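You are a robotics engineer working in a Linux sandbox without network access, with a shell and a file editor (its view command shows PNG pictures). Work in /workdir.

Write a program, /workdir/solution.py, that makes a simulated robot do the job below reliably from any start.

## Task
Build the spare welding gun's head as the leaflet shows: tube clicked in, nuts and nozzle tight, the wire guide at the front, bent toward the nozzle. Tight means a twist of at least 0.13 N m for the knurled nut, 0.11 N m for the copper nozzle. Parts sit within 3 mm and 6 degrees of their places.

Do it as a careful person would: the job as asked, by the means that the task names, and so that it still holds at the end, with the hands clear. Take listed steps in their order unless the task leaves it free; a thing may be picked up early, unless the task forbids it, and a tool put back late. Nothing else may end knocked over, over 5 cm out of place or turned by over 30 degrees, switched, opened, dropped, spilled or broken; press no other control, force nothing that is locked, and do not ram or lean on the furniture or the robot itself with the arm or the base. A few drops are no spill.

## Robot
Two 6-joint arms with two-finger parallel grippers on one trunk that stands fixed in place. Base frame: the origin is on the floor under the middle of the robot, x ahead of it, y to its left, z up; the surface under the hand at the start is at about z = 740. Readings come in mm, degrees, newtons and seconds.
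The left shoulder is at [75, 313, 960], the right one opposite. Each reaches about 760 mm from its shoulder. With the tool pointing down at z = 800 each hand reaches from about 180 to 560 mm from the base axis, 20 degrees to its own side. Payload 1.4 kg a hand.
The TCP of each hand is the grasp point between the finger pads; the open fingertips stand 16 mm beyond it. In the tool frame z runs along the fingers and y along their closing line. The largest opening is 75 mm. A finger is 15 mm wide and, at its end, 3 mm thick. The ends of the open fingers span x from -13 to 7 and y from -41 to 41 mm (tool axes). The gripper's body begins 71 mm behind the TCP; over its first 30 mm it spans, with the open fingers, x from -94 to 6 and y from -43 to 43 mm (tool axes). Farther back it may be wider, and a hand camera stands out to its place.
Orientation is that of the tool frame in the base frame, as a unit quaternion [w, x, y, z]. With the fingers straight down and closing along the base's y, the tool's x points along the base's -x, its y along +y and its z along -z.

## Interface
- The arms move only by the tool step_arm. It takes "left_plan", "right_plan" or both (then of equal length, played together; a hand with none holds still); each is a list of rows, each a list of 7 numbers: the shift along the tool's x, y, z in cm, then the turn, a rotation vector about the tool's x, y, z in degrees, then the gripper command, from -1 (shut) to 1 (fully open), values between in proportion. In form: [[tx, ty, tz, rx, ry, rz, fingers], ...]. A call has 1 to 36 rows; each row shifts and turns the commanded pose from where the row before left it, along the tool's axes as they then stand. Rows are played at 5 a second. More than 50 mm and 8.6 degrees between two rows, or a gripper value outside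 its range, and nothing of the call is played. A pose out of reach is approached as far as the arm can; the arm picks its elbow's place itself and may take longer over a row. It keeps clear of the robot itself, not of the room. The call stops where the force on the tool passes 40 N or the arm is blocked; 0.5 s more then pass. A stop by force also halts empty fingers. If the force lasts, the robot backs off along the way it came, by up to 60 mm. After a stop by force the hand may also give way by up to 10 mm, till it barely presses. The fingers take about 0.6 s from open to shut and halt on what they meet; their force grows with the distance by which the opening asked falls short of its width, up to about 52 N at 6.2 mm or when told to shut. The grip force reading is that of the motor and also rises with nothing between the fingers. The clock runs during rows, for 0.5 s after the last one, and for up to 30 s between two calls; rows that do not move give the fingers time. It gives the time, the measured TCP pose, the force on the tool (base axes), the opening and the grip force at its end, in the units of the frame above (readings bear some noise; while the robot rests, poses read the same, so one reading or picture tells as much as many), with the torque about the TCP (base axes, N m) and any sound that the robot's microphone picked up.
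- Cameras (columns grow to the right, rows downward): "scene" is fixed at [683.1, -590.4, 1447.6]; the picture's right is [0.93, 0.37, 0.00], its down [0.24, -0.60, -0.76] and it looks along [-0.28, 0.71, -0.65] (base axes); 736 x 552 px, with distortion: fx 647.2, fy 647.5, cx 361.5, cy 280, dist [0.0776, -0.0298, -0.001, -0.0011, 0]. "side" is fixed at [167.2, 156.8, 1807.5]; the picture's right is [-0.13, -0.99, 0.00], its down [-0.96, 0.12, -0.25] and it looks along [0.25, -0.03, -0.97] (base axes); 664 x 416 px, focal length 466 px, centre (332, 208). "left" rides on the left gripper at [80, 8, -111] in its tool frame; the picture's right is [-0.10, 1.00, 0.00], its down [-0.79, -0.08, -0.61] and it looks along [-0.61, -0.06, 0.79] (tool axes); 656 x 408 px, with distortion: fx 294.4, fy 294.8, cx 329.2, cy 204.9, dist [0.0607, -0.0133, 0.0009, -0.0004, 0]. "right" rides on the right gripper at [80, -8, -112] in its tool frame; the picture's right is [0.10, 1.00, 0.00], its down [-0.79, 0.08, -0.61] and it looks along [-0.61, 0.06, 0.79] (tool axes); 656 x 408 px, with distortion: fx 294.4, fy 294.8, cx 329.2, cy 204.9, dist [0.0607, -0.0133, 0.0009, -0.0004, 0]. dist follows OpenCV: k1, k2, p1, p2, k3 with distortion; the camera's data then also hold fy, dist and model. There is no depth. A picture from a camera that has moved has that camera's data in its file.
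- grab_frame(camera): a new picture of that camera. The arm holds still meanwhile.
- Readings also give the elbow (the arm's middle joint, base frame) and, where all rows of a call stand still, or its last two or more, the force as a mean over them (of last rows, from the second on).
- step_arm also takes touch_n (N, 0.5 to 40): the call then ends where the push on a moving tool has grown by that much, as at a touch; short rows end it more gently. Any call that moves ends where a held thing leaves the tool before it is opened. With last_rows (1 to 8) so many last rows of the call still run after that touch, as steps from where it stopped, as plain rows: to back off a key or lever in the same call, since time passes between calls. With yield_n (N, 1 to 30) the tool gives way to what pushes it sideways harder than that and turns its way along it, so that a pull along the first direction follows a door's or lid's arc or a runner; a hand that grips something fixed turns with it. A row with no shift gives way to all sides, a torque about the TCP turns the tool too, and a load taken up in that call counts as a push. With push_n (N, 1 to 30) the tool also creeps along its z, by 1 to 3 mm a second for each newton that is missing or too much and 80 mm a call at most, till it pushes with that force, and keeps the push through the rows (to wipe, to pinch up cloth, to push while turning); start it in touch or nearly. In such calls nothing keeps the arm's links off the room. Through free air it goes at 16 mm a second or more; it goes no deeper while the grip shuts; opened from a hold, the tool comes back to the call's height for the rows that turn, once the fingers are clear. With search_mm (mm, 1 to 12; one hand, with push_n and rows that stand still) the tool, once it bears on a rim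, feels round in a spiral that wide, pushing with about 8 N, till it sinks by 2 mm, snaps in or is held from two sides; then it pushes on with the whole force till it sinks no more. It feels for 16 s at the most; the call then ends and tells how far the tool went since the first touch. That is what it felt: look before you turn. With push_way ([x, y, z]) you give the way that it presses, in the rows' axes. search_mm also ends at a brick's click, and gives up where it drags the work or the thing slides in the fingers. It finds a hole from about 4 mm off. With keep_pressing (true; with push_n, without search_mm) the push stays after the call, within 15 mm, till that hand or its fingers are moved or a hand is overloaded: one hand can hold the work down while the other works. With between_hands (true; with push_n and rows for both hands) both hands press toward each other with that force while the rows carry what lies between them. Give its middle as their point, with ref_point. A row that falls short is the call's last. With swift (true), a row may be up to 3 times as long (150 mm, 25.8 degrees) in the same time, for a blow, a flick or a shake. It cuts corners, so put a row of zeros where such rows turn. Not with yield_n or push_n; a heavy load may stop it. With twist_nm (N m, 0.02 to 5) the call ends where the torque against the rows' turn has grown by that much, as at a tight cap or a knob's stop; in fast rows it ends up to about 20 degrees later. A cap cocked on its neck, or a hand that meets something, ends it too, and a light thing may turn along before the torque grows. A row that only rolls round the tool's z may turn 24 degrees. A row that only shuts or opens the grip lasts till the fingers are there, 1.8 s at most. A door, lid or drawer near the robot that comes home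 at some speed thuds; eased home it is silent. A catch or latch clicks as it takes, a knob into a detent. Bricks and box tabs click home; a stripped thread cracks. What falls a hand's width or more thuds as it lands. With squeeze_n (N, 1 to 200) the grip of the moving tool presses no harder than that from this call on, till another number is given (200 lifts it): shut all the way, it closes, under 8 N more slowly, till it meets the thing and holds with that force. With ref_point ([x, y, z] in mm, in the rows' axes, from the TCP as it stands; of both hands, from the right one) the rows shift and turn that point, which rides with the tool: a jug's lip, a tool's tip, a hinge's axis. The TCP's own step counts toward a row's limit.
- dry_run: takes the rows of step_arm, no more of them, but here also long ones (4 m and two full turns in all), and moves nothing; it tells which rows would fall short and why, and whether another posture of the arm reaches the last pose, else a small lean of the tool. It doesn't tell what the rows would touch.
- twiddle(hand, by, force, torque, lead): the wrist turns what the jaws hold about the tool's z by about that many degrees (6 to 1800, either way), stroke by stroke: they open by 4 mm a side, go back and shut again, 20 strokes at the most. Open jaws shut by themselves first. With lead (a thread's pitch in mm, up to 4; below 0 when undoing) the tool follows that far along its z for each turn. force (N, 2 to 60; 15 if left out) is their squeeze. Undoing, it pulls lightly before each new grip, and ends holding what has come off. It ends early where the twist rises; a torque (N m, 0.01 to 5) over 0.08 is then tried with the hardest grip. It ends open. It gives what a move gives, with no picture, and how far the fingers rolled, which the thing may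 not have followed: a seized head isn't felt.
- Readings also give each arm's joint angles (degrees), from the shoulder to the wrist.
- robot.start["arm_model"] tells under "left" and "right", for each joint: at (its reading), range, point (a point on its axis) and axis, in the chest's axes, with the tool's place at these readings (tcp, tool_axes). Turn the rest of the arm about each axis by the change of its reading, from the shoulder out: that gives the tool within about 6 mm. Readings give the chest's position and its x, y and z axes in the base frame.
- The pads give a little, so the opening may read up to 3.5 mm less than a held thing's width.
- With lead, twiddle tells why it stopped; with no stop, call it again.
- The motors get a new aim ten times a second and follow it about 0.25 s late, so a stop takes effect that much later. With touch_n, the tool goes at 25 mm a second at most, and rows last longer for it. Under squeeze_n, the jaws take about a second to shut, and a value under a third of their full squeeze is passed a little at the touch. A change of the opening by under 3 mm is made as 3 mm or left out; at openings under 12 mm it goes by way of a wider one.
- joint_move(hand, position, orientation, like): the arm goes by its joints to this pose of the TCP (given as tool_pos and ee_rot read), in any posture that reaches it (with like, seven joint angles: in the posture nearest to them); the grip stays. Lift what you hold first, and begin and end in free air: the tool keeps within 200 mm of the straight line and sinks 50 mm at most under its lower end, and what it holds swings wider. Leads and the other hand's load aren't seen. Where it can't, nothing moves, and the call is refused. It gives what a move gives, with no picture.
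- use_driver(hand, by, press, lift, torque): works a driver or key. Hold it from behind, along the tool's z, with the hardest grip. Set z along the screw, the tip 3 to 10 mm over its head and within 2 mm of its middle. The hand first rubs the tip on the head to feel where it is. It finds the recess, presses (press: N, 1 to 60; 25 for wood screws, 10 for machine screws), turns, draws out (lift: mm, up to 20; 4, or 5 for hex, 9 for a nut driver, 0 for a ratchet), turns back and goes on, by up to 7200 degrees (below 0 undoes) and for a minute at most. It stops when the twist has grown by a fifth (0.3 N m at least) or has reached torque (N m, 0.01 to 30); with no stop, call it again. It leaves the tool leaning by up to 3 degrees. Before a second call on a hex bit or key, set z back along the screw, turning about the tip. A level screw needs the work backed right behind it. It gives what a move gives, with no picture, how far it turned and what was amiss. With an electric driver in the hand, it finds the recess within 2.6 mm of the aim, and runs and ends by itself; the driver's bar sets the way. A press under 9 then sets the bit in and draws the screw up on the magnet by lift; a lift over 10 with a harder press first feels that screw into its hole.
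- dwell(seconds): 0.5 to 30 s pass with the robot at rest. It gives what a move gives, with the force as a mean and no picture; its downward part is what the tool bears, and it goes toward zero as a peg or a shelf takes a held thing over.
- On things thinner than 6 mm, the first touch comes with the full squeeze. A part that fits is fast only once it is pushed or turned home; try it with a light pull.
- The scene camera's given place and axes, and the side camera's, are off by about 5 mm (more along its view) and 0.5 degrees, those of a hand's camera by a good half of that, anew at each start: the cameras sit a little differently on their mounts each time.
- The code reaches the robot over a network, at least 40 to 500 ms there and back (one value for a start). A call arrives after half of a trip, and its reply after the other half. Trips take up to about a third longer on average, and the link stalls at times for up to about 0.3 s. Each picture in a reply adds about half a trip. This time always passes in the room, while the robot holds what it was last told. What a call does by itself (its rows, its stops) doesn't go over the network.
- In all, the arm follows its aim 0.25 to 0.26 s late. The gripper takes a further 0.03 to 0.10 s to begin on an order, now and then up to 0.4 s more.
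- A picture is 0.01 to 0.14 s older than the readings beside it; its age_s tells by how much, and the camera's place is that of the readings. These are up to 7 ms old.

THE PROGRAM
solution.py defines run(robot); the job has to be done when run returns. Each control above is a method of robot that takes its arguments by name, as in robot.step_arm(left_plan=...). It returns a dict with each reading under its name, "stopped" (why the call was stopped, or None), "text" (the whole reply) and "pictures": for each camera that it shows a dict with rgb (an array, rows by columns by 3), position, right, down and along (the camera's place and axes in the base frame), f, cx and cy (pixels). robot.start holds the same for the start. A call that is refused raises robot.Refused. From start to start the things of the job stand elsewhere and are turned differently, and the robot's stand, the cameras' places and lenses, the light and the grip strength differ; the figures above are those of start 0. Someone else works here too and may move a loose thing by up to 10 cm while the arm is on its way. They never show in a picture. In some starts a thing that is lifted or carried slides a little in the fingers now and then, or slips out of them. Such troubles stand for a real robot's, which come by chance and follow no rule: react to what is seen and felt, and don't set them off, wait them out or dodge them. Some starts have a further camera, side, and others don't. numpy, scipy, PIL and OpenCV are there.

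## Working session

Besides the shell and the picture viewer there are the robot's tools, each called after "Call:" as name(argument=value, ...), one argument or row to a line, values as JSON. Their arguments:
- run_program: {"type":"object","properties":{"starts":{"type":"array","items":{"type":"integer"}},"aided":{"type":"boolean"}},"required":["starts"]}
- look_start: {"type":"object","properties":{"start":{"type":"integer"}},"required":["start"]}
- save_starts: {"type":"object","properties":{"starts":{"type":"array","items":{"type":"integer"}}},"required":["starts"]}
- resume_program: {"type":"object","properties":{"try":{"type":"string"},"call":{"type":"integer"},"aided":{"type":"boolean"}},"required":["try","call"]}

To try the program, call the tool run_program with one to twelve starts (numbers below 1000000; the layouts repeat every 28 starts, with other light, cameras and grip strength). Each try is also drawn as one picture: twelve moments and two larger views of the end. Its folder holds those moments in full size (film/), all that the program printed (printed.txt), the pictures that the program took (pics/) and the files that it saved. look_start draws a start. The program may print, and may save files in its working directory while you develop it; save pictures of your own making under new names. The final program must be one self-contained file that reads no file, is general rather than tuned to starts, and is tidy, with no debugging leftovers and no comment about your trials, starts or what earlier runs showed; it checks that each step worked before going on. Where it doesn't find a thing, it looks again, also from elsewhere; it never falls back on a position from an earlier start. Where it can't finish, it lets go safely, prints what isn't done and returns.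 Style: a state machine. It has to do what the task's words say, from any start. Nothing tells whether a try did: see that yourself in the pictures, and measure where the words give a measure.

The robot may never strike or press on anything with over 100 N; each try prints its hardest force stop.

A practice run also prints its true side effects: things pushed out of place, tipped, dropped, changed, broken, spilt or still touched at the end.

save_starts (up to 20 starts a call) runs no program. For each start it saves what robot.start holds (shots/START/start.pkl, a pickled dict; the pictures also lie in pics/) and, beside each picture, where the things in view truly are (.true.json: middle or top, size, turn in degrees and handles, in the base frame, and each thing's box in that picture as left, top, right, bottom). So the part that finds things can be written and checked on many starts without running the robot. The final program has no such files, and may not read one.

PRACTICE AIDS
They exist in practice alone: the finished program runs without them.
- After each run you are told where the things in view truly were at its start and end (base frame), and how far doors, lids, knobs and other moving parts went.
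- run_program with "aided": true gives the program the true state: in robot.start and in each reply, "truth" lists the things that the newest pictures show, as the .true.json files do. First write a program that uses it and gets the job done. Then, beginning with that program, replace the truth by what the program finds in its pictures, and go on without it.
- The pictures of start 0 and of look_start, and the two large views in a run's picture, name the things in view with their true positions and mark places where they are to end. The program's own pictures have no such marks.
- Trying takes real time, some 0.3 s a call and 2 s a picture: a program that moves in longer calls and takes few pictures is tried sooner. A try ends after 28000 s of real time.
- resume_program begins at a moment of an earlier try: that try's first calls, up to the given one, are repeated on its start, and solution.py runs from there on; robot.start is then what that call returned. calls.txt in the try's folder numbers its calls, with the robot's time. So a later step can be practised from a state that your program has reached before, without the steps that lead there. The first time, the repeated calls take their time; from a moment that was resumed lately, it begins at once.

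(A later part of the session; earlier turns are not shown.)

```bash
cd /workdir; cat src/e_motion.py src/f_parts.py
```

```text
# ---------------------------------------------------------------------------------------------
# Moving the arms
# ---------------------------------------------------------------------------------------------

CAMERA_BODY, WRIST_BODY, FOREARM_BODY, PLATFORM = camera_shape(), wrist_shape(), forearm_shape(), platform_shape()
PARKED = np.array([-20.0, -12.0, 100.0, 65.0, 90.0, 0.0])
STANDOFF = 40.0
STIFFNESS = np.array([80, 80, 80, 10, 10, 10]) * 1000 * RAD ** 2
TRUNK = np.array([(x, y, z) for x, z in ((170, 830), (170, 873), (110, 873)) for y in range(-430, 431, 20)]
                 + [(*apply(arm_foot(hand) @ turn(2, a), 70 * EX)[:2], z)
                    for hand in HANDS for a in range(-90, 91, 18) for z in range(890, 1000, 25)])


class Trouble(Exception):
    """A step did not work."""


def backed_off(tool, upward, distance=STANDOFF):
    """The open hand comes and goes along its fingers or, where that is blocked, from above."""
    return shift(z=distance) @ tool if upward else tool @ shift(z=-distance)


class Arm(ArmModel):
    """The motors lag behind their command, so both the command and the readings are kept."""

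    def __init__(self, hand, room):
        super().__init__(hand, room.belief, room.base)
        self.room, self.load, self.grip = room, None, None
        self.opening = self.told_opening = self.hold_gap = FULL_GAP
        self.read()
        self.command = self.aim = self.q

    def reading(self, name):
        return np.array(self.room.readings[f"{self.hand}_{name}"])

    def read(self):
        T = shift(*self.reading("tool_pos"))
        T[:3, :3] = Rotation.from_quat(np.roll(self.reading("ee_rot"), -1)).as_matrix()
        self.follow(joints_for(self.hand, inverse(arm_foot(self.hand)) @ T), float(self.reading("finger_gap")))

    def bodies(self, q, gap):
        poses = self.poses(q)
        bodies = self.gripper(poses[-1], gap) + [(CAMERA_BODY, poses[-1]), (WRIST_BODY, poses[3]), (FOREARM_BODY, poses[2])]
        return bodies + ([(self.load.shape, poses[-1] @ self.load.node.pose)] if self.load else [])

    def height(self, q, gap):
        return np.min([shape.height(poses) for shape, poses in self.bodies(q, gap)], 0)

    def clearance(self, q, gap, points, most):
        """For each row of joint angles, how far the arm and its load stay from the points."""
        return np.min([shape.clearance(poses, points, most) for shape, poses in self.bodies(q, gap)], 0)

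    def step(self, rows, command=None, **options):
        """Plays rows of shifts (mm) and turns, which end at command; gives the reason of a stop, if any."""
        grip, self.told_opening = 2 * self.opening / FULL_GAP - 1, self.opening
        plan = [[*map(float, np.array(row) * [0.1, 0.1, 0.1, 1, 1, 1]), float(grip)] for row in rows]
        reply = self.room.call("step_arm", **{f"{self.hand}_plan": plan}, **options)
        stopped = reply["stopped"] or ("out of reach" if "out of reach" in reply["text"] else None)
        if stopped or command is not None:
            self.command = self.aim = self.q if stopped else command
        if self.load and self.gap < self.hold_gap - min(5, self.hold_gap / 2):
            part = self.load
            self.unload()
            part.known = False
            raise Trouble(f"the {part.name} slipped out of the fingers")
        return stopped

    def take_on(self, part, grasp):
        """From now on the part rides with the tool, whose pose in the part's frame is grasp."""
        part.holder, self.load, self.hold_gap = self, part, self.gap
        part.node.pose = self.grip = inverse(grasp)

    def unload(self):
        part = self.load
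        self.belief.reset(part.node, part.pose, variances(2, 2, 2, 2, 2, 2))
        part.holder = self.load = None

    def still(self, rows=1, **options):
        return self.step(np.zeros((rows, 6)), **options)

    def shut(self, squeeze):
        self.opening = 0.0
        self.still(2, squeeze_n=squeeze)

    def play(self, path, pace=44.0, spin=7.8, **options):
        """Takes the command through these joint angles, by at most pace (mm) and spin (degrees) a row.
        A new opening of the jaws is made first."""
        knots = np.vstack([self.command, path])
        dense = np.vstack([np.linspace(a, b, 12, endpoint=False) for a, b in zip(knots, knots[1:])] + [knots[-1:]])
        poses = links(self.hand, dense)[-1]
        moves = inverse(poses[:-1]) @ poses[1:]
        effort = np.maximum(norm(moves[:, :3, 3]) / pace, Rotation.from_matrix(moves[:, :3, :3]).magnitude() / RAD / spin)
        done = np.r_[0, np.cumsum(effort + 1e-9)]
        rates = np.ones(math.ceil(done[-1]))
        if len(rates) > 2:
            rates = np.r_[0.5, rates[1:], 0.7, 0.3]
        if self.opening != self.told_opening:
            rates = np.r_[0, rates]
        marks = np.r_[0, np.cumsum(rates)] / rates.sum() * done[-1]
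        stations = np.stack([np.interp(marks, done, column) for column in dense.T], 1)
        poses = links(self.hand, stations)[-1]
        rows = [untwist(move).round(6) for move in inverse(poses[:-1]) @ poses[1:]]
        for first in range(0, len(rows), 36):
            stopped = self.step(rows[first:first + 36], stations[min(first + 36, len(rows))], **options)
            if stopped:
                return stopped
        return None

    def line(self, start, goal):
        count = 2 + int(norm(goal[:3, 3] - start[:3, 3]) / 12)
        return self.joints(np.array([blend(start, goal, s) for s in np.linspace(0, 1, count)]))

    def glide(self, *goals, pace=15.0, gain=1.0, **options):
        """Moves straight through poses. The command keeps its lead over the last aim, and makes up for
        a share (gain) of what the tool has fallen short of that aim."""
        start = self.aim + gain * (self.q - self.aim)
        stations = (self.poses(start)[-1],) + goals
        path = np.vstack([self.line(a, b)[1:] for a, b in zip(stations, goals)])
        stopped = self.play(path + self.command - start, pace, **options)
        if not stopped:
            self.aim = path[-1]
        return stopped

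    def settle(self, goal, across, along, tries=5):
        """Corrects the command until the tool is within across (level) and along (upright) mm of a pose."""
        for attempt in range(tries + 1):
            miss = self.tool[:3, 3] - goal[:3, 3]
            tilt = norm(untwist(inverse(goal) @ self.tool)[3:])
            if norm(miss[:2]) < across and abs(miss[2]) < along and tilt < 1.0:
                return True
            if attempt < tries and self.glide(goal, gain=0.8):
                break
        return False

    def advance(self, goal, upward, slack, look):
        """Closes in on a pose in steps, since the joints lag evenly as long as they keep their way. Before the fingers
        pass the part, look() gives the pose anew, and the sideways error is brought under slack (mm)."""
        def station(distance):
            return backed_off(goal, upward, distance) @ shift(y=aside)

        def step_to(distance, gain=0.8):
            if self.glide(station(distance), pace=8, gain=gain):
                raise Trouble(f"the {self.hand} hand was stopped")
            return norm((self.tool - station(distance))[:3, 3]) < 6.5

        for aside in (0, 1.2, -1.2):
            step_to(30, 0 if aside else 0.8)
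            step_to(19)
            for _ in range(4):
                goal = look()
                if abs(untwist(inverse(station(19)) @ self.tool)[1]) < slack:
                    break
                step_to(19, 0.7)
            step_to(9)
            if step_to(4) and step_to(0):
                self.settle(goal, 2.5, 1.5, 2)
                return
        raise Trouble(f"something is in the way of the {self.hand} hand")

    def bear(self, point, force):
        """Adds to the force (N) with which a point of the load bears on something. The command leads
        by as much as the soft joints yield, so the hand keeps its place and its lean."""
        spots, aim = apply(self.poses(self.q + 0.01 * np.eye(7, 6))[-1], apply(inverse(self.tool), point)), self.aim
        lead = (spots[:6] - spots[6]) @ force / 0.01 / STIFFNESS
        stopped = self.play([np.clip(self.command + lead, *JOINT_RANGE.T)], 14, 3)
        if not stopped:
            self.aim = aim
        return stopped

    def press(self, point, forces):
        """Bears down with each force in turn, until the load clicks, and eases off again."""
        rest, aim, clicks = self.command, self.aim, self.room.clicks
        for more in np.diff(forces, prepend=0):
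            if self.bear(point, -more * EZ) or self.room.clicks > clicks:
                break
        self.play([rest], 25, 5)
        self.aim = aim
        return self.room.clicks > clicks

    def resync(self):
        """Sets the command to where the tool is, if the robot lets it."""
        T = arm_foot(self.hand) @ links(self.hand, self.q)[-1]
        with contextlib.suppress(Trouble):
            self.room.call("joint_move", hand=self.hand, position=T[:3, 3].tolist(),
                           orientation=np.roll(Rotation.from_matrix(T[:3, :3]).as_quat(), 1).tolist(),
                           like=np.insert(self.q, 2, 0).tolist())
            self.command = self.aim = self.q

    def ways_up(self, q):
        """Ways to gain height, each with a cost: at the shoulder, perhaps after rising straight."""
        risen = self.joints(shift(z=45) @ self.poses(q)[-1])
        return [(lift + cost, [*knots, np.clip(knots[-1] + np.array([0, -1, 0, 0.8, 0, 0]) * lift, *JOINT_RANGE.T)])
                for cost, knots in [(0, [q])] + [(20, [q, risen])] * int(joint_room(risen) > 1) for lift in (0, 6, 13, 22, 33)]

    def route(self, goal):
        """The lowest way to these joint angles that stays clear of everything."""
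        points = self.room.obstacles()
        gap = self.gap if self.load else max(self.gap, self.opening)
        ways = [(a + b, up + down[::-1]) for a, up in self.ways_up(self.q) for b, down in self.ways_up(goal)]
        best = (-np.inf, None)
        for _, knots in sorted(ways, key=lambda way: way[0]):
            path = np.vstack([np.linspace(a, b, 2 + int(np.abs(b - a).max() / 2)) for a, b in zip(knots, knots[1:])])
            tips = self.poses(path)[-1][:, :3, 3]
            gaps = np.minimum(self.clearance(path, gap, points, 30), self.height(path, gap))
            wanted = np.minimum(gaps[0] + 0.2 * norm(tips - tips[0]), gaps[-1] + 0.2 * norm(tips - tips[-1])) - 2
            spare = np.mean([(gaps - np.minimum(wanted, enough)).min() for enough in (8, 25)])
            best = max(best, (spare, knots[1:]), key=lambda b: b[0])
            if (gaps >= np.minimum(wanted, 25)).all():
                return knots[1:]
        if best[0] < -9:
            raise Trouble(f"no clear way for the {self.hand} arm")
        return best[1]

    def travel(self, goal):
        """Only one arm is over the table at a time."""
        if goal is not PARKED:
            self.room.arms[1 - HANDS.index(self.hand)].park()
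        self.play(self.route(goal))
        if norm((self.tool - self.poses(goal)[-1])[:3, 3]) > 30:
            self.resync()
            raise Trouble(f"the {self.hand} arm did not get to its goal")

    def park(self):
        if np.abs(self.q - PARKED).max() > 5:
            self.travel(PARKED)


class Room:
    """The robot, its latest readings, and everything that is known about the things."""

    def __init__(self, robot):
        self.robot, self.readings = robot, dict(robot.start)
        self.belief = Belief()
        self.base = self.belief.add(shift(z=-TABLE_HEIGHT), variances(0.1, 0.1, 3, 0.1, 0.1, 0.1))
        self.arms = [Arm(hand, self) for hand in HANDS]
        self.things, self.clicks = [], 0

    def add(self, thing):
        thing.node = self.belief.add(np.eye(4), np.zeros((6, 6)))
        self.things.append(thing)
        return thing

    def call(self, name, **arguments):
        try:
            reply = getattr(self.robot, name)(**arguments)
        except self.robot.Refused as refusal:
            raise Trouble(f"{name} was refused: {refusal}") from refusal
        self.readings.update(reply)
        heard = reply["text"].partition("heard:")[2]
        self.clicks += "snap" in heard or "click" in heard
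        for arm in self.arms:
            arm.read()
        return reply

    def obstacles(self, without=None):
        bodies = [t for t in self.things if t.known and t.holder is None and t is not without]
        points = [apply(t.pose, np.vstack([t.shape.skin[0], t.shape.corners])) for t in bodies]
        return np.vstack([apply(self.base.pose, TRUNK)] + points)

    def screens(self, without):
        return [(t.shape, t.pose) for t in self.things if t.known and t is not without] + [(PLATFORM, self.base.pose)]

    def hidden(self, point, eyes, without=None):
        """From which eyes a point is hidden by something that isn't close to it."""
        ends = [(shape, apply(inverse(pose), eyes), apply(inverse(pose), point)) for shape, pose in self.screens(without)]
        return np.any([shape.hides(eyes, point, 8, 0) for shape, eyes, point in ends if shape.distance(point[None]) > 30], 0)

    def view(self, arm):
        reply = self.call("grab_frame", camera=arm.hand)
        return View(reply["pictures"][arm.hand], arm, self)


# ---------------------------------------------------------------------------------------------
# The parts, the ways to hold them, and the choice of hand and grasp
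# ---------------------------------------------------------------------------------------------

UPRIGHT, ON_SIDE, UPSIDE_DOWN = np.eye(4), turn(0, 90), turn(0, 180)
MOVE_COST = 9.0
TILTS, DEPTHS = [*range(-170, 30, 10), *range(24, 60, 4), *range(60, 181, 10)], (0, 4, 7, 10, 12, 14, 16)
SQUARE, SWINGING = [(0, 18), (0, 9)], [(0, 11)]
SKEWED = SQUARE + [(skew, 14 + 0.6 * abs(skew)) for skew in (-45, -36, -24, -12, 12, 24, 36, 45)]


class Grasps:
    """Ways to hold a part. Each has a frame on the part, the tool's pose in that frame, a width and a cost."""

    def __init__(self, ways):
        self.holds, self.hands, self.widths, self.costs = (np.array(column) for column in zip(*ways))

    def avoid(self, k):
        """Makes a grasp that has failed dearer, and those like it."""
        alike = self.hands[:, :3, 2] @ self.hands[k, :3, 2] > math.cos(13 * RAD)
        self.costs += (self.widths == self.widths[k]) * (3 + 3 * alike)


def carrying_grasps(holds):
    """A hold is a point of the part, the azimuths to come from, the width there and a cost."""
    grasps = Grasps([(shift(*point), tool_axes(azimuth, tilt) @ shift(x=2, z=-depth), width, cost + 0.25 * depth)
                     for point, azimuths, width, cost in holds for azimuth in azimuths for tilt in TILTS for depth in DEPTHS])
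    lifts = 2.2 - FINGERS[1].height(grasps.holds @ grasps.hands)
    lifts *= (lifts > 0) & (lifts < 5) & (norm(grasps.hands[:, :3, 3]) > 13)
    grasps.hands, grasps.costs = shift(z=lifts) @ grasps.hands, grasps.costs + 0.25 * lifts
    return grasps


def turning_grasps(height, width):
    """The fingers reach down to a height on a round part, with their lowest edge across its axis."""
    tilts = np.arange(-20, 91, 5)
    hands = tool_axes(0, tilts) @ shift(-FINGER_FRONT * np.minimum(tilts / 45, 1), 0, np.maximum(tilts - 45, 0) / 6 - FINGER_TIP)
    return Grasps([(shift(z=height), shift(z=-FINGERS[1].height(hand)) @ hand, width, 0) for hand in hands])


class Part(Thing):
    """The part goes to place, on its host, by sinking from rise mm above it; it looks the same when
    turned by period."""

    def __init__(self, name, kind, shape, rests, period, holds, host, place, rise):
        super().__init__(name, shape, [(shift(z=-shape.height(pose)) @ pose, p) for pose, p in rests])
        self.kind, self.host, self.place, self.rise = kind, host, place, rise
        self.turns, self.grasps = turn(2, np.arange(0, 360, period)), carrying_grasps(holds)
        self.fast = self.loose_fit = kind in ("plate", "arm", "wire")

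    @property
    def goal(self):
        """Its place, given where its host truly sits."""
        return self.place if self.host is None else self.host.pose @ inverse(self.host.place) @ self.place

    @property
    def over_head(self):
        return norm((self.pose - self.goal)[:2, 3]) < 40 and self.pose[2, 3] > SEAT - 10


def parts_in_order():
    """The leaflet's steps."""
    parts, level = [], SEAT
    for name, colour, height in (("collimator lens", "green", 12), ("focus lens", "blue", 12), ("seal frame", "dark", 9),
                                 ("cover glass", "red", 12), ("front plate", "grey", 12)):
        boss = name == "front plate"
        parts.append(Part(name, "plate", plate_shape(colour, height, boss),
                          [(UPRIGHT, 180), (ON_SIDE, 360 if boss else 180)] + [(UPSIDE_DOWN, 180)] * boss, 180,
                          [((x, y, height / 2), (azimuth,), width, cost) for x, y, azimuth, width, cost in
                           ((0, 0, 0, 40, 0), (-22, 0, 0, 40, 6), (0, 0, 90, 72, 9), (0, -11, 90, 72, 12))],
                          None, shift(z=level), STUD_TOP - level))
        level += height
    front, socket = parts[-1], level - 6
    nuts = [Part("knurled nut", "nut", nut_shape(), [(UPRIGHT, 1), (ON_SIDE, 360), (UPSIDE_DOWN, 1)], 15,
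                 [((0, 0, 15), (0,), 20, 0), ((0, 0, 19), (0,), 20, 1)], None, shift(x=x, z=level), STUD_TOP - level)
            for x in (-STUD_X, STUD_X)]
    tube = Part("scale tube", "tube", tube_shape(), [(ON_SIDE, 360), (UPRIGHT, 1)], 15,
                [((0, 0, 50), (0,), 15, 0)], front, shift(z=socket), 18)
    walls = [(apply(turn(2, side), (12, -2 * way, 9)), (side + 90 * way,), 3.5, 8) for side in (0, 90, 180) for way in (-1, 1)]
    guide = Part("guide arm", "arm", guide_arm_shape(), [(UPRIGHT, 360)], 360,
                 [((0, -30, 6), (90, 270), 17.7, 0), ((0, 0, 6), (90, 270), 27.5, 1), ((0, -15.7, 6), (0, 180), 58.9, 2)] + walls,
                 front, shift(z=level), 65)
    nozzle = Part("copper nozzle", "nozzle", nozzle_shape(), [(UPRIGHT, 1), (turn(0, 108), 360)], 15,
                  [((0, 0, 7), (0,), 22, 0)], tube, shift(z=socket + 63), 8)
    wire = Part("wire guide", "wire", wire_guide_shape(),
                [(turn(1, 90), 360), (turn(1, -90), 360), (UPRIGHT, 360)], 360,
                [((0, 0, 32), (0, 90, 180, 270), 13, 0)], guide, shift(y=SOCKET_Y, z=socket), 18)
    return parts + nuts + [tube, guide, nozzle, wire]


class Reach:
    """What each grasp of a part costs one arm at one pose. There is a row for each turn of the part that looks
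    the same and each style of the jaws: their skew, to which a flat part turns as they shut, and their extra opening.
    The slow test for room around the hand is made on demand."""

    def __init__(self, arm, part, grasps, pose, rise, styles, fitting=False):
        self.arm, self.part, self.pose, self.rise = arm, part, pose, rise
        self.turns = np.repeat(part.turns, len(styles), 0)
        skews, extras = np.tile(styles, (len(part.turns), 1)).T[..., None]
        self.tools = pose @ self.turns[:, None] @ grasps.holds @ turn(2, skews) @ grasps.hands
        self.openings = np.minimum(grasps.widths + extras, FULL_GAP)
        skews = np.broadcast_to(np.abs(skews), self.openings.shape)
        tilts = 180 - lean(self.tools)
        self.own = skews / 6 + 1.5 * (extras < 10) + (tilts / 32) ** 2 + fitting * 14 * ramp(tilts, 32, 52)
        self.costs, self.upward = np.full(tilts.shape, np.inf), np.zeros(tilts.shape, bool)
        self.tested = False
        able = (FINGERS[1].height(self.tools) > 0) & (CAMERA_BODY.height(self.tools) > 0) & (tilts < 105)
        able &= (skews == 0) | (grasps.widths < 50)
        self.costs[able] = self.own[able] + self._cost(joint_room(arm.joints(self.tools[able], 1)), 12)

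    @staticmethod
    def _cost(free, clear):
        """Grazing something is a last resort."""
        cost = 6 / np.maximum(clear, 0.8) + (clear < 0.8) * (35 - 10 * clear) + 50 / np.maximum(free, 3)
        return np.where((clear > -1.5) & (free > 3), cost, np.inf)

    def test(self):
        arm, able = self.arm, np.isfinite(self.costs)
        others = arm.room.obstacles(self.part)
        with_part = np.vstack([others, apply(self.pose, self.part.shape.skin[0])])

        def cost_at(moved, points):
            q, gaps = arm.joints(moved(self.tools[able]), 1), self.openings[able]
            return self._cost(joint_room(q), np.minimum(arm.clearance(q, gaps, points, 12), 2 * arm.height(q, gaps) - 1.5))

        self.costs[able] = cost_at(lambda T: T, with_part)
        able = np.isfinite(self.costs)
        outs = np.array([np.maximum(*(cost_at(lambda T: backed_off(T, upward, d), with_part) for d in (18, STANDOFF))) + upward
                         for upward in (False, True)])
        risen = cost_at(lambda T: shift(z=self.rise + 10) @ T, others)
        eyes = apply(backed_off(self.tools[able], False), arm.mount.pose[:3, 3])
        blind = arm.room.hidden(apply(self.pose, self.part.shape.corners).mean(0), eyes, self.part)
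        self.costs[able] = self.own[able] + 10 * blind + np.max([self.costs[able], outs.min(0), risen], 0)
        self.upward[able] = outs.argmin(0)
        self.tested = True


class Move:
    """One arm takes a part by one grasp, and either sets it down at a stop or, with none, fits it."""

    def __init__(self, start, end, k, fitting):
        self.arm, self.part, grasps = start.arm, start.part, start.part.grasps
        first, second = start.costs[:, k].argmin(), end.costs[:, k].argmin()
        self.approach, self.opening = inverse(start.pose) @ start.tools[first, k], start.openings[first, k]
        self.grasp, self.width = start.turns[first] @ grasps.holds[k] @ grasps.hands[k], grasps.widths[k]
        self.index, self.lift, self.release = k, start.rise + 10, end.openings[second, k]
        self.in_upward, self.out_upward = start.upward[first, k], end.upward[second, k]
        self.spin = end.turns[second] @ inverse(start.turns[first])
        self.stop = None if fitting else end.pose

    @property
    def goal(self):
        return (self.part.goal if self.stop is None else self.stop) @ self.spin


def cheapest_way(part, places):
    """Places hold a Reach for each arm; gives the cost and the moves from the first place to the last."""
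    costs = np.array([[reach.costs.min(0) for reach in place] for place in places]).reshape(len(places), -1)
    own = np.tile(part.grasps.costs, len(HANDS)) + MOVE_COST
    togo, ways = np.r_[np.full(len(places) - 1, np.inf), 0], [[] for _ in places]
    for _ in range(3):
        ends = (costs + togo[:, None]).argmin(0)
        totals = costs + own + (costs + togo[:, None]).min(0)
        ways = [[(i, ends[k], *divmod(k, len(part.grasps.costs)))] + ways[ends[k]] if totals[i, k] < togo[i] else ways[i]
                for i, k in enumerate(totals.argmin(1))]
        togo = np.minimum(togo, totals.min(1))
    return togo[0], [(places[i][arm], places[j][arm], grasp) for i, j, arm, grasp in ways[0]]


def next_move(room, part, stops):
    """The first move of the best way to a part's place; a way by the table is sought if the direct one is poor."""
    def place(*where):
        return [Reach(arm, part, part.grasps, *where) for arm in room.arms]

    flat, raised = part.kind in ("plate", "arm") and abs(part.pose[2, 2]) > 0.9, part.shape.height(part.pose) > 4
    places = [place(part.pose, 22 * raised, SKEWED if flat else SQUARE), place(part.goal, part.rise, SQUARE, True)]
    for poses in ([], stops):
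        places[1:1] = [place(pose, 10, SQUARE[:1]) for pose in poses]
        while True:
            cost, way = cheapest_way(part, places)
            untested = {reach for move in way for reach in move[:2] if not reach.tested}
            if not untested:
                break
            for reach in untested:
                reach.test()
        if cost < 2 * MOVE_COST + 12:
            break
    if not way:
        raise Trouble(f"neither hand can take the {part.name}")
    return Move(*way[0], len(way) == 1)


def table_stops(room, part, ground):
    """Poses in which a part may be set down: on free spots amid the points known to be table."""
    grid = np.mgrid[-400:400:15, -300:300:15].reshape(2, -1).T
    sides = ConvexHull(ground).equations
    grid = grid[(grid @ sides[:, :2].T + sides[:, 2]).max(1) < 0]
    gaps = cKDTree(room.obstacles(part)[:, :2]).query(grid)[0]
    spots = {tuple(grid[(norm(grid - apply(room.base.pose, (370, y, 0))[:2]) + 5 * np.maximum(75 - gaps, 0)).argmin()])
             for y in (-170, 0, 170)}
    return [shift(*spot) @ turn(2, yaw) @ rest for spot in spots for rest, period in part.rests
            for yaw in np.arange(0, period, 20)]


def resting_place(room, arm, ground):
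    """Where a held part can best be left on the table, however it lies in the hand."""
    part = arm.load
    poses = (np.array(table_stops(room, part, ground))[:, None] @ part.turns).reshape(-1, 4, 4)
    sunk = np.maximum(1.5 - arm.height(arm.joints(poses @ inverse(part.node.pose), 1), arm.gap), 1.5) - 1.5
    poses = shift(z=sunk) @ poses
    q = arm.joints(poses @ inverse(part.node.pose), 1)
    free = np.minimum(joint_room(q), 2 * arm.clearance(q, arm.gap + 18, room.obstacles(), 10))
    return poses[(3 * sunk + 60 / np.maximum(free, 0.1)).argmin()]
```

```bash
cd /workdir; cat src/g_looking.py src/i_job.py; cat dev/devtail.py dev/full.py dev/h1.py dev/noscrew.py
```

```text
# ---------------------------------------------------------------------------------------------
# Looking for things
# ---------------------------------------------------------------------------------------------

SURVEY_SPOTS = ((470, 60), (420, 350), (640, 230), (330, 80))
SEARCH_SPOTS = [np.array([x, y, 0.0]) for x in (-400, -220, -40, 140, 320, 470) for y in (-190, -20, 150)]
WALL_SIDE = -470.0
SLOTS = {"tube": TUBE_IN_BLOCK, "wire": WIRE_IN_BLOCK}


def viewpoint(room, arm, target, distance, slant, swing=0.0):
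    """Joint angles from which the camera sees a point ahead of the fingers, about as far and as slanted as asked."""
    far, tilt, aside = (a.ravel() for a in np.meshgrid(distance * np.array([0.85, 1, 1.15, 1.35, 1.6, 2]),
                                                       slant + np.arange(-20, 41, 10), swing + np.arange(-30, 31, 15)))
    axes = tool_axes(azimuth_of(target - arm.home) + aside, tilt - 19)
    tools = shift(*target) @ axes @ turn(1, -19) @ shift(z=-far) @ turn(1, 19) @ shift(*-arm.mount.pose[:3, 3])
    q = arm.joints(tools, 1)
    costs = np.abs(np.log(far / distance)) / 0.15 + np.abs(tilt - slant) / 10 + np.abs(aside - swing) / 15
    costs += 100 * (joint_room(q) < 4) + 100 * (tools[:, 2, 3] < 60) + 100 * (tools[:, 0, 3] < WALL_SIDE)
    costs += 100 * (arm.clearance(q, FULL_GAP, room.obstacles(), 40) < 30)
    costs += 10 * room.hidden(np.array(target), apply(tools, arm.mount.pose[:3, 3]))
    if costs.min() >= 100:
        raise Trouble("no such viewpoint is in reach")
    return q[costs.argmin()]


class Lookout:
    """Finds the things and keeps their estimates fresh. Ground holds points known to be table."""

    def __init__(self, room):
        self.room = room
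        self.gun = room.add(Thing("gun", gun_shape(), [(UPRIGHT, 360)]))
        self.leaflet = room.add(Thing("leaflet", leaflet_shape(), [(UPRIGHT, 360)]))
        self.block = room.add(Thing("block", block_shape(), [(UPRIGHT, 180)]))
        self.stand = room.add(Thing("stand", stand_shape(), [(UPRIGHT, 360)]))
        self.parts = [room.add(part) for part in parts_in_order()]
        self.gun.fitted = True
        self.ground = [(-60, -50), (-60, 50), (200, -50), (200, 50)]

    def look_from(self, arm, *aim):
        """A picture from a viewpoint, or None if the arm can't get there."""
        arm.opening = FULL_GAP
        try:
            arm.travel(viewpoint(self.room, arm, *aim))
        except Trouble:
            return None
        view = self.room.view(arm)
        view.measure_jaws()
        return view

    def table_spot(self, arm, x, y):
        return apply(self.room.base.pose, (x, SIDE[arm.hand] * y, TABLE_HEIGHT))

    def nearest_arm(self, point):
        return min(self.room.arms, key=lambda arm: norm(arm.home - point))

    def find_gun(self, arm):
        room = self.room
        for k, spot in enumerate(SURVEY_SPOTS * 2):
            target = (0, 0, 40) if self.gun.known else self.table_spot(arm, *spot)
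            view = self.look_from(arm, target, 450, 40, (0, 15, -15)[k % 3])
            found = view and view.find(self.gun, self.gun.rests, 0.35)
            if not found:
                continue
            if not self.gun.known:
                base = inverse(found[0]) @ room.base.pose
                about_gun = adjoint(inverse(base))
                room.belief.reset(room.base, base, about_gun @ variances(50, 50, 3, 0.1, 0.1, 12) @ about_gun.T)
            if view.measure(self.gun, found[1]):
                self.gun.known = True
                return view
        raise Trouble("the gun was not found")

    def put(self, thing, pose, slide, spin):
        self.room.belief.reset(thing.node, pose, on_table(pose, slide, spin))
        thing.known = True

    def locate(self, view, thing, rests):
        """Searches a picture for a thing on the table, and moves its estimate there."""
        found = view.find(thing, rests)
        if found:
            self.put(thing, found[0], 30, 12)
            thing.known = view.measure(thing, found[1])
            self.ground.append(thing.pose[:2, 3].copy())
        return bool(found) and thing.known

    def measure_head(self, view):
        """Measures the gun and the parts on it; if few of them are where they should be, the arm is doubted."""
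        showing = {thing: view.showing(thing) for thing in [self.gun] + self.parts if thing.fitted and thing.known}
        head = [thing for thing in sorted(showing, key=showing.get, reverse=True) if showing[thing] >= 25]
        missed = [thing for thing in head if not view.measure(thing)]
        if sum(map(showing.get, missed)) > 40 + 0.4 * sum(map(showing.get, head)):
            view.arm.doubt()
            for thing in missed:
                view.measure(thing, least=0.68)

    def refresh(self, view):
        """Measures all that a picture should show, and finds again what has been moved; gives the parts seen."""
        self.measure_head(view)
        seen = []
        for part in self.parts:
            showing = view.showing(part) if part.known and not part.holder and not part.fitted else 0
            if showing >= 25 and view.measure(part, jolt=on_table(part.pose, 4, 6)):
                seen.append(part)
            elif showing > 40 and part.shape.height(part.pose) < 4:
                self.locate(view, part, part.rests[:1])
        return seen

    def search(self, view):
        """Looks in a picture for what is not known yet, lying as it would at first."""
        if not self.leaflet.known:
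            pose = view.find_sheet(self.leaflet, LEAFLET_WIDTH)
            if pose is not None:
                self.put(self.leaflet, pose, 0, 0)
        if not self.block.known and self.locate(view, self.stand, self.stand.rests):
            self.stand.known = False
            self.put(self.block, self.stand.pose, 0, 0)
            for part in self.parts:
                if part.kind in SLOTS:
                    self.put(part, self.stand.pose @ shift(*SLOTS[part.kind]), 4, 5)
        for part in self.parts:
            if not part.known and part.kind not in SLOTS:
                self.locate(view, part, part.rests[:2 if part.kind == "nozzle" else 1])

    def survey(self, arm):
        """Sees the gun from several sides, which calibrates the arm, and the table on the arm's side."""
        self.search(self.find_gun(arm))
        aims = [((0, 0, 60), *aim) for aim in ((300, 55, -35), (260, 75, 0), (300, 55, 35))]
        for aim in aims + [(self.table_spot(arm, *spot), 400, 30) for spot in SURVEY_SPOTS[1:3]]:
            view = self.look_from(arm, *aim)
            if view:
                self.refresh(view)
                self.search(view)

    def seek(self, part):
        """Looks for a part around the place where it was last, then all over the table."""
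        last = part.pose[:3, 3] * [1, 1, 0]
        aims = [(self.nearest_arm(last), last, 300, 30, swing) for swing in (0, 35, -35)]
        aims += [(self.nearest_arm(spot), spot, 330, 25, 0) for spot in sorted(SEARCH_SPOTS, key=lambda s: norm(s - last))]
        in_block = [(shift(z=TUBE_IN_BLOCK[2]), part.rests[-1][1])] * (part.kind in SLOTS)
        part.known = False
        for aim in aims:
            view = self.look_from(*aim)
            if view:
                self.refresh(view)
                self.search(view)
                if part.known or self.locate(view, part, part.rests + in_block):
                    return
        raise Trouble(f"the {part.name} was not found")

    def glance(self, arm, part):
        """Measures a part that lies just ahead of the open fingers; gives its pose."""
        view = self.room.view(arm)
        if arm.opening == FULL_GAP:
            view.measure_jaws()
        self.measure_head(view)
        view.measure(part, jolt=on_table(part.pose, 2, 3))
        return part.pose

    def sight(self, arm):
        """Measures the head as it is so far, and the part in the hand. All pictures of that part have the same
        errors, so each is weighed on its own against the grip, which is revised only after a slip."""
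        view, part, belief = self.room.view(arm), arm.load, self.room.belief
        if part.host:
            belief.loosen(part.host.node, variances(0.2, 0.2, 0, 0, 0, 0.6))
        self.measure_head(view)
        last = part.node.pose
        belief.reset(part.node, arm.grip, in_hand(part, 1.7, 0.8, 0.6, 0.7))
        if not view.measure(part, least=0.48, jolt=in_hand(part, 5, 8)):
            part.node.pose = last
        if norm(untwist(inverse(arm.grip) @ part.node.pose).reshape(2, 3)).max() > 2:
            arm.grip = part.node.pose

    def inspect(self, arm, part):
        """Looks from several sides for a part that was let go over the head; the wire guide's lean shows in profile.
        For each look that shows it, gives how far it is from its goal (mm, degrees)."""
        belief, doubt = self.room.belief, variances(0.8, 0.8, 1.4, 1, 1, 1)
        sideways = (90 - azimuth_of(part.goal[:3, 3] - arm.home)) % 180 - 90
        for swing in np.array([0.8, 1, 0.6]) * sideways if part.kind == "wire" else (None, 0, 40, -40):
            belief.reset(part.node, part.goal, doubt)
            part.known = True
            view = self.room.view(arm) if swing is None else self.look_from(arm, part.goal[:3, 3], 200, 70, swing)
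            if view:
                self.measure_head(view)
                belief.reset(part.node, view.likeliest(part, shift(z=np.arange(0, part.rise + 1, 4.5)) @ part.goal), doubt)
                if view.measure(part, least=0.64, jolt=variances(1.5, 1.5, 1, 4, 4, 3)):
                    yield untwist(inverse(part.goal) @ part.pose)


# ---------------------------------------------------------------------------------------------
# The state machine
# ---------------------------------------------------------------------------------------------

MOST_TROUBLES = 8


class Job:
    """Each state is a method that does one step and gives the next state."""

    def __init__(self, robot):
        self.room = Room(robot)
        self.lookout = Lookout(self.room)
        self.todo = list(self.lookout.parts)
        self.arm, self.move, self.failed, self.troubles = None, None, None, 0

    @property
    def part(self):
        return self.todo[0]

    def run(self, state):
        while state:
            try:
                state = state()
            except Trouble as trouble:
                print(f"Trouble: {trouble}.")
                self.failed, self.troubles = state, self.troubles + 1
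                state = self.recover if self.troubles <= MOST_TROUBLES else self.give_up

    def survey(self):
        for arm in self.room.arms[::-1]:
            self.lookout.survey(arm)
        return self.next_part

    def next_part(self):
        self.troubles = 0
        return self.plan if self.todo else self.finish

    def find(self):
        self.lookout.seek(self.part)
        return self.plan

    def plan(self):
        if not self.part.known:
            return self.find
        self.move = next_move(self.room, self.part, table_stops(self.room, self.part, self.lookout.ground))
        self.arm = self.move.arm
        return self.approach

    def approach(self):
        """Goes near the part and makes sure that it is still there."""
        move, arm, part = self.move, self.arm, self.part
        planned = part.pose
        arm.opening = move.opening
        arm.travel(arm.joints(backed_off(planned @ move.approach, move.in_upward)))
        view = self.room.view(arm)
        missing = part not in self.lookout.refresh(view) and (not part.known or view.showing(part) >= 25)
        moved = untwist(inverse(planned) @ part.pose)
        if norm(moved[:3]) > 15 or norm(moved[3:]) > 15:
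            return self.plan
        if missing:
            part.known = False
            raise Trouble(f"the {part.name} is not where it was")
        return self.take

    def take(self):
        move, arm, part = self.move, self.arm, self.part
        arm.advance(part.pose @ move.approach, move.in_upward, np.clip((move.opening - move.width) / 6, 0.6, 2),
                    lambda: self.lookout.glance(arm, part) @ move.approach)
        off = untwist(inverse(part.pose @ move.approach) @ arm.tool) * [1, 0, 1, 0, 1, 0]
        arm.shut(30 if part.kind == "plate" else 200)
        if abs(arm.gap - move.width + 1.5) > 3.5 or arm.gap < 0.5:
            raise Trouble(f"the {part.name} is not between the fingers")
        lift = max(move.lift, part.over_head * (part.goal[2, 3] + part.rise + 5 - part.pose[2, 3])) + 12
        arm.take_on(part, move.grasp @ twist(off))
        lifted = shift(z=lift) @ arm.tool
        arm.glide(lifted)
        arm.settle(lifted, 8, 6, 2)
        return self.fit if move.stop is None else self.set_down

    def let_go(self, opening, upward):
        arm = self.arm
        arm.unload()
        arm.opening = opening
        arm.glide(backed_off(arm.tool, upward))

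    def set_down(self):
        """Leaves the part on the table, to be taken anew."""
        arm, part = self.arm, self.part
        stop = self.move.goal if self.move.stop is not None else resting_place(self.room, arm, self.lookout.ground)

        def at(height):
            return shift(z=height) @ stop @ inverse(part.node.pose)

        arm.travel(arm.joints(at(30)))
        self.lookout.sight(arm)
        for height in (14, 6, -1):
            arm.glide(at(height), pace=5, gain=0.8)
        arm.settle(at(0), 5, 1.5, 1)
        self.let_go(self.move.release, self.move.out_upward or self.move.stop is None)
        self.lookout.put(part, stop, 3, 4)
        return self.plan

    def fit(self):
        fitting = Fitting(self.lookout, self.move)
        self.arm.travel(self.arm.joints(fitting.at(self.part.rise + 20)))
        self.lookout.sight(self.arm)
        if not fitting.feasible():
            return self.set_down
        fitting.run()
        self.part.fast = self.part.kind not in TIGHT
        self.let_go(self.move.release, self.move.out_upward)
        return self.check

    def screw(self):
        screwing = Screwing(self.room, self.part)
        arm = self.arm = screwing.arm
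        arm.opening = screwing.opening
        arm.travel(arm.joints(backed_off(screwing.at(screwing.arc), screwing.upward)))

        def look():
            self.lookout.measure_head(self.room.view(arm))
            return screwing.at(screwing.arc)

        arm.advance(look(), screwing.upward, 2, look)
        screwing.run()
        self.part.fast = True
        arm.opening = screwing.opening
        arm.glide(backed_off(arm.tool, screwing.upward))
        return self.check

    def check(self):
        """Sees whether the part sits in its place, or ready to be screwed down."""
        part, last = self.part, None
        loose_thread = part.kind in TIGHT and not part.fast
        for off in self.lookout.inspect(self.arm, part):
            if norm(off[:2]) < 2.5 and norm(off[3:5]) < 4.5 and off[2] < (part.rise if loose_thread else 2.5):
                break
            last = part.pose
        else:
            part.known, part.fast = last is not None, part.loose_fit
            if part.known:
                self.lookout.put(part, last, 1, 2)
            raise Trouble(f"the {part.name} does not sit in its place")
        if loose_thread:
            return self.screw
        if not part.fast:
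            raise Trouble(f"the {part.name} is not fast")
        self.room.belief.reset(part.node, part.goal, variances(0.4, 0.4, 0.3, 0.3, 0.3, 1.0))
        part.fitted = True
        print(f"The {part.name} is in its place.")
        self.todo.pop(0)
        return self.next_part

    def recover(self):
        """Frees the hand and goes on from what is still true."""
        arm = self.arm
        if arm is None:
            return self.survey
        arm.resync()
        arm.still(3)
        if not arm.load and arm.gap > 1.5:
            arm.opening = min(max(arm.gap + 10, arm.opening), FULL_GAP)
        part = self.part
        rise = part.goal[2, 3] + part.rise + 15 - part.pose[2, 3] if arm.load and part.over_head else 30
        arm.glide(shift(z=max(rise, 10)) @ arm.tool, pace=8, gain=0)
        if self.failed in (self.take, self.fit):
            part.grasps.avoid(self.move.index)
        if arm.load:
            return self.set_down
        if self.failed == self.take:
            part.known &= part.over_head
        return self.check if part.over_head and self.failed != self.check else self.plan

    def give_up(self):
        for part in self.todo:
            print(f"Not done: {part.name}.")
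        try:
            if self.arm and self.arm.load:
                self.set_down()
        except Trouble as trouble:
            print(f"Trouble: {trouble}.")
        return self.finish

    def finish(self):
        for arm in self.room.arms:
            try:
                arm.park()
            except Trouble as trouble:
                print(f"Trouble: {trouble}.")
        return None


def run(robot):
    job = Job(robot)
    job.run(job.survey)

# ---- development only
import pickle, time, os
np.set_printoptions(precision=2,suppress=True,linewidth=200)
DEV=dict(calls=0,views=[],t0=time.time())
_call=Room.call
def _count(self,name,**kw):
    DEV['calls']+=1; r=_call(self,name,**kw); self.readings.pop('pictures',None)
    LOG.append(dict(call=DEV['calls'],name=name,kw={k:v for k,v in kw.items() if 'plan' not in k},text=r['text'],q=[a.q for a in self.arms],cmd=[a.command for a in self.arms],tool=[a.tool for a in self.arms]))
    if r.get('stopped'): say(f"   [{DEV['calls']}] stopped:",r['stopped'].replace('; the commanded pose is now the measured one',' (c=m)'))
    for line in r['text'].split('\n'):
        if 'out of reach' in line: say(f"   [{DEV['calls']}] !!",line[-110:])
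        if any(w in line.lower() for w in ('sound','click','thud','crack','heard','microphone')): say(f"   [{DEV['calls']}] !!",line)
    return r
Room.call=_count
_view=Room.view
def _keep(self,arm):
    reply=self.call("grab_frame",camera=arm.hand); data=reply["pictures"][arm.hand]
    DEV['views'].append(dict(data=data,hand=arm.hand,call=DEV['calls'],readings=dict(self.readings),fits=[]))
    return View(data,arm,self)
Room.view=_keep
_accepts=View.accepts
def _logm(self,thing,m,least):
    ok=_accepts(self,thing,m,least); d=untwist(inverse(inverse(self.arm.camera)@thing.pose)@m.pose)
    DEV['views'][-1]['fits'].append((thing.name,m.pose,ok,m.quality,self.colour_share(thing.shape,m.pose),0,m.samples,d))
    return ok
View.accepts=_logm
def fits(names=None):
    v=DEV['views'][-1]; return f"v{len(DEV['views'])-1} "+'; '.join(f"{f[0][:4]}{'' if f[2] else ' FAIL'} q{f[3]:.2f} c{f[4]:.2f} n{f[6]}" for f in v['fits'] if names is None or f[0] in names)
def checkpoint(job,name):
    robot=job.room.robot; job.room.robot=None
    pickle.dump((job,DEV['calls']),open(f'ck_{name}.pkl','wb')); job.room.robot=robot
    say(f"== checkpoint {name} call {DEV['calls']} t={job.room.readings['t']} real={time.time()-DEV['t0']:.0f}")
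def restore(robot,path):
    import sys
    class U(pickle.Unpickler):
        def find_class(self,m,n): return globals()[n] if n in globals() and isinstance(globals()[n],type) and not m.startswith(('numpy','scipy','builtins')) else super().find_class(m,n)
    job,DEV['calls']=U(open(path,'rb')).load(); job.room.robot=robot; return job
def dump(): pickle.dump(DEV['views'],open('views.pkl','wb')); pickle.dump(LOG,open('log.pkl','wb'))
def _register():
    import sys,types
    m=types.ModuleType('soldev'); sys.modules['soldev']=m
    for n,c in list(globals().items()):
        if isinstance(c,type) and c.__module__==Room.__module__ and c is not Room: c.__module__='soldev'; setattr(m,n,c)
    Room.__module__='soldev'; m.Room=Room
_register()


LOG=[]
TRACE=open('trace.txt','w')
def say(*a): print(*a,file=TRACE,flush=True)
def f1(v): return '['+' '.join(f'{x:.1f}' for x in v)+']'
def tru(room,name,near=None):
    T=[t for t in room.readings.get('truth',[]) if t['name']==name]
    if near is not None and T: T=[min(T,key=lambda t:norm(np.array(t['centre'][:2])-near))]
    return ' | '.join(f"{t['centre']} yaw {t['yaw']} tilt {t['tilt']} z {t['foot_top_z']}" for t in T)
def _note(self,tag,height=0):
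    arm=self.arm; goal=self.move.goal; d=untwist(self.part.pose@inverse(goal)); lead=arm.poses(arm.command)[-1][:3,3]-arm.tool[:3,3]
    say(f"  [{DEV['calls']}] {tag:6s} off {f1(self.offset-[0,0,height])} rot {f1(d[3:])} lead {f1(lead)} F {f1(arm.reading('wrist_force'))}",
        (fits([self.part.name])+' '+tru(arm.room,self.part.name,apply(inverse(arm.room.base.pose),self.part.pose[:3,3])[:2])) if tag=='hover' else '')
Fitting.note=_note
_stroke=Screwing.stroke
def _logs(self,torque):
    c=DEV['calls']; r=_stroke(self,torque); a=self.arm
    say(f"  [{DEV['calls']}] stroke {torque} -> {r[0]:.0f} {r[1]} calls {DEV['calls']-c} gap {a.gap} M {a.reading('moment')[2]} F {f1(a.reading('wrist_force'))} off {f1((a.tool-self.at(self.angle))[:3,3])}"); return r
Screwing.stroke=_logs
_sinit=Screwing.__init__
def _logi(self,room,part):
    _sinit(self,room,part); say(f"  screwing {self.arm.hand} arc {self.arc} tilt {180-lean(self.grasp):.0f} tip {FINGERS[1].height(self.grasp):.1f}")
Screwing.__init__=_logi
_inspect=Lookout.inspect
def _login(self,arm,part):
    for off in _inspect(self,arm,part):
        say('  inspect',f1(off),'v%d q%.2f c%.2f'%(len(DEV['views'])-1,*DEV['views'][-1]['fits'][-1][3:5]),tru(self.room,part.name,apply(inverse(self.room.base.pose),part.goal[:3,3])[:2])); yield off
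Lookout.inspect=_login
def drive(job,state,until=None):
    "Job.run with a trace and checkpoints"
    room=job.room; line=[]
    try:
        while state:
            name=state.__name__; n=11-len(job.todo)
            if name=='next_part' or name=='screw':
                checkpoint(job,f"{n}{'s'*(name=='screw')}")
            if until and until(job,name): break
            say(f"[{DEV['calls']}] t={room.readings['t']:.0f} {name.upper()} {job.part.name if job.todo else ''}")
            try:
                state=state()
                if name=='plan' and state.__name__=='approach':
                    m=job.move; say(f"  {m.arm.hand} width {m.width} open {m.opening:.0f} tilt {180-lean(job.part.pose@m.approach):.0f}->{180-lean(m.goal@m.grasp):.0f} tcp {f1(m.grasp[:3,3])} {'FIT' if m.stop is None else 'STAGE '+f1(m.stop[:2,3])} at {f1(job.part.pose[:3,3])} lean {lean(job.part.pose):.0f}")
                if name=='approach': say('  ',fits())
                if name=='survey': say('  unknown:',[t.name for t in room.things if not t.known and t.name!='stand'])
            except Trouble as trouble:
                print(f"[{DEV['calls']}] Trouble in {name}: {trouble}."); say(f"[{DEV['calls']}] TROUBLE {trouble}",fits() if DEV['views'] else '')
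                job.failed=state; job.troubles+=1; state=job.recover if job.troubles<=DEV.get('most',MOST_TROUBLES) else job.give_up
    finally:
        dump(); print(f"end: calls {DEV['calls']} t={room.readings['t']} real={time.time()-DEV['t0']:.0f} todo {len(job.todo)}")

_play=Arm.play
_press=Arm.press
def _logp(self,point,forces):
    t0=self.tool
    def play(*a,**k):
        r=_play(self,*a,**k); d=untwist(self.tool@inverse(t0)); say(f"  [{DEV['calls']}] press moved {f1(apply(self.tool@inverse(t0),point)-point)} rot {f1(d[3:])} dq {f1(self.command-self.q)} F {f1(self.reading('wrist_force'))} gap {self.gap}"); return r
    self.play=play
    try: return _press(self,point,forces)
    finally: del self.play
Arm.press=_logp
_doubt=ArmModel.doubt
def _logd(self): say(f"  [{DEV['calls']}] DOUBT",fits()); _doubt(self)
ArmModel.doubt=_logd

_adv=Arm.advance
def _loga(self,goal,upward,slack,look):
    def lk():
        g=look(); say(f"  [{DEV['calls']}] glance tool-in-goal {f1(untwist(inverse(g)@self.tool))} goal moved {f1((g-goal)[:3,3])}",fits()[-60:]); return g
    return _adv(self,goal,upward,slack,lk)
Arm.advance=_loga

import builtins
def print(*a,**k):
    if 'is in its place' not in str(a[0]) and 'Not done' not in str(a[0]): builtins.print(*a,**k)

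def freshen(job):
    new={p.name:p for p in parts_in_order()}
    for t in job.room.things:
        if t.name in new: t.shape=new[t.name].shape
        t.shiny=any(s.colour in('grey','brass') for s in t.shape.solids)
    return job
def which(robot,run):
    for d in __import__('glob').glob(f'/workdir/runs/{run:03d}_start*'):
        for c in __import__('glob').glob(d+'/ck_*.pkl'):
            try: job=restore(robot,c)
            except Exception: continue
            if abs(job.room.readings['t']-robot.start['t'])<3 and norm(np.array(job.room.readings['left_tool_pos'])-robot.start['left_tool_pos'])+norm(np.array(job.room.readings['right_tool_pos'])-robot.start['right_tool_pos'])<8:
                print('restored',c); return freshen(job)
DEV['most']=3
def run(robot):
    job=Job(robot); drive(job,job.survey)
DEV['most']=2
def screw(self):
    part=self.part; part.fast=part.fitted=True; self.room.belief.reset(part.node,part.pose,variances(.4,.4,.4,.3,.3,1)); self.todo.pop(0); return self.next_part
Job.screw=screw
_hook=Fitting.hook_on
def hook(self,mouth):
    for k in range(8):
        corner=DIAGONALS[k%4]
        self.hover(mouth,np.zeros(2),2,0.7)
        self.slide(*(leaning(mouth + z, corner, 6, push=push) for z, push in ((4, 5), (-7, 5), (-8, -8), (-12, -5))),pace=3, spin=2)
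        self.note("hook",mouth); print('hook',k%4,f1(self.offset-[0,0,mouth]))
        self.slide((mouth-3,),(mouth+10,),pace=4)
    _hook(self,mouth)
Fitting.hook_on=hook
_thread=Fitting.start_thread
def thread(self):
    for k in range(3):
        c=DEV['calls']; self.enter(self.part.rise); print('enter',DEV['calls']-c,f1(self.offset)); self.slide((self.part.rise+14,),pace=4)
    _thread(self)
Fitting.start_thread=thread
def run(robot):
    job=freshen(restore(robot,'/workdir/runs/043_start11/ck_8.pkl'))
    drive(job,job.next_part,lambda j,n:len(j.todo)<2)
DEV['most']=3
def screw(self):
    part=self.part; part.fast=part.fitted=True; self.room.belief.reset(part.node,part.pose,variances(.4,.4,.4,.3,.3,1)); self.todo.pop(0); return self.next_part
Job.screw=screw
def run(robot):
    job=Job(robot); drive(job,job.survey)
```

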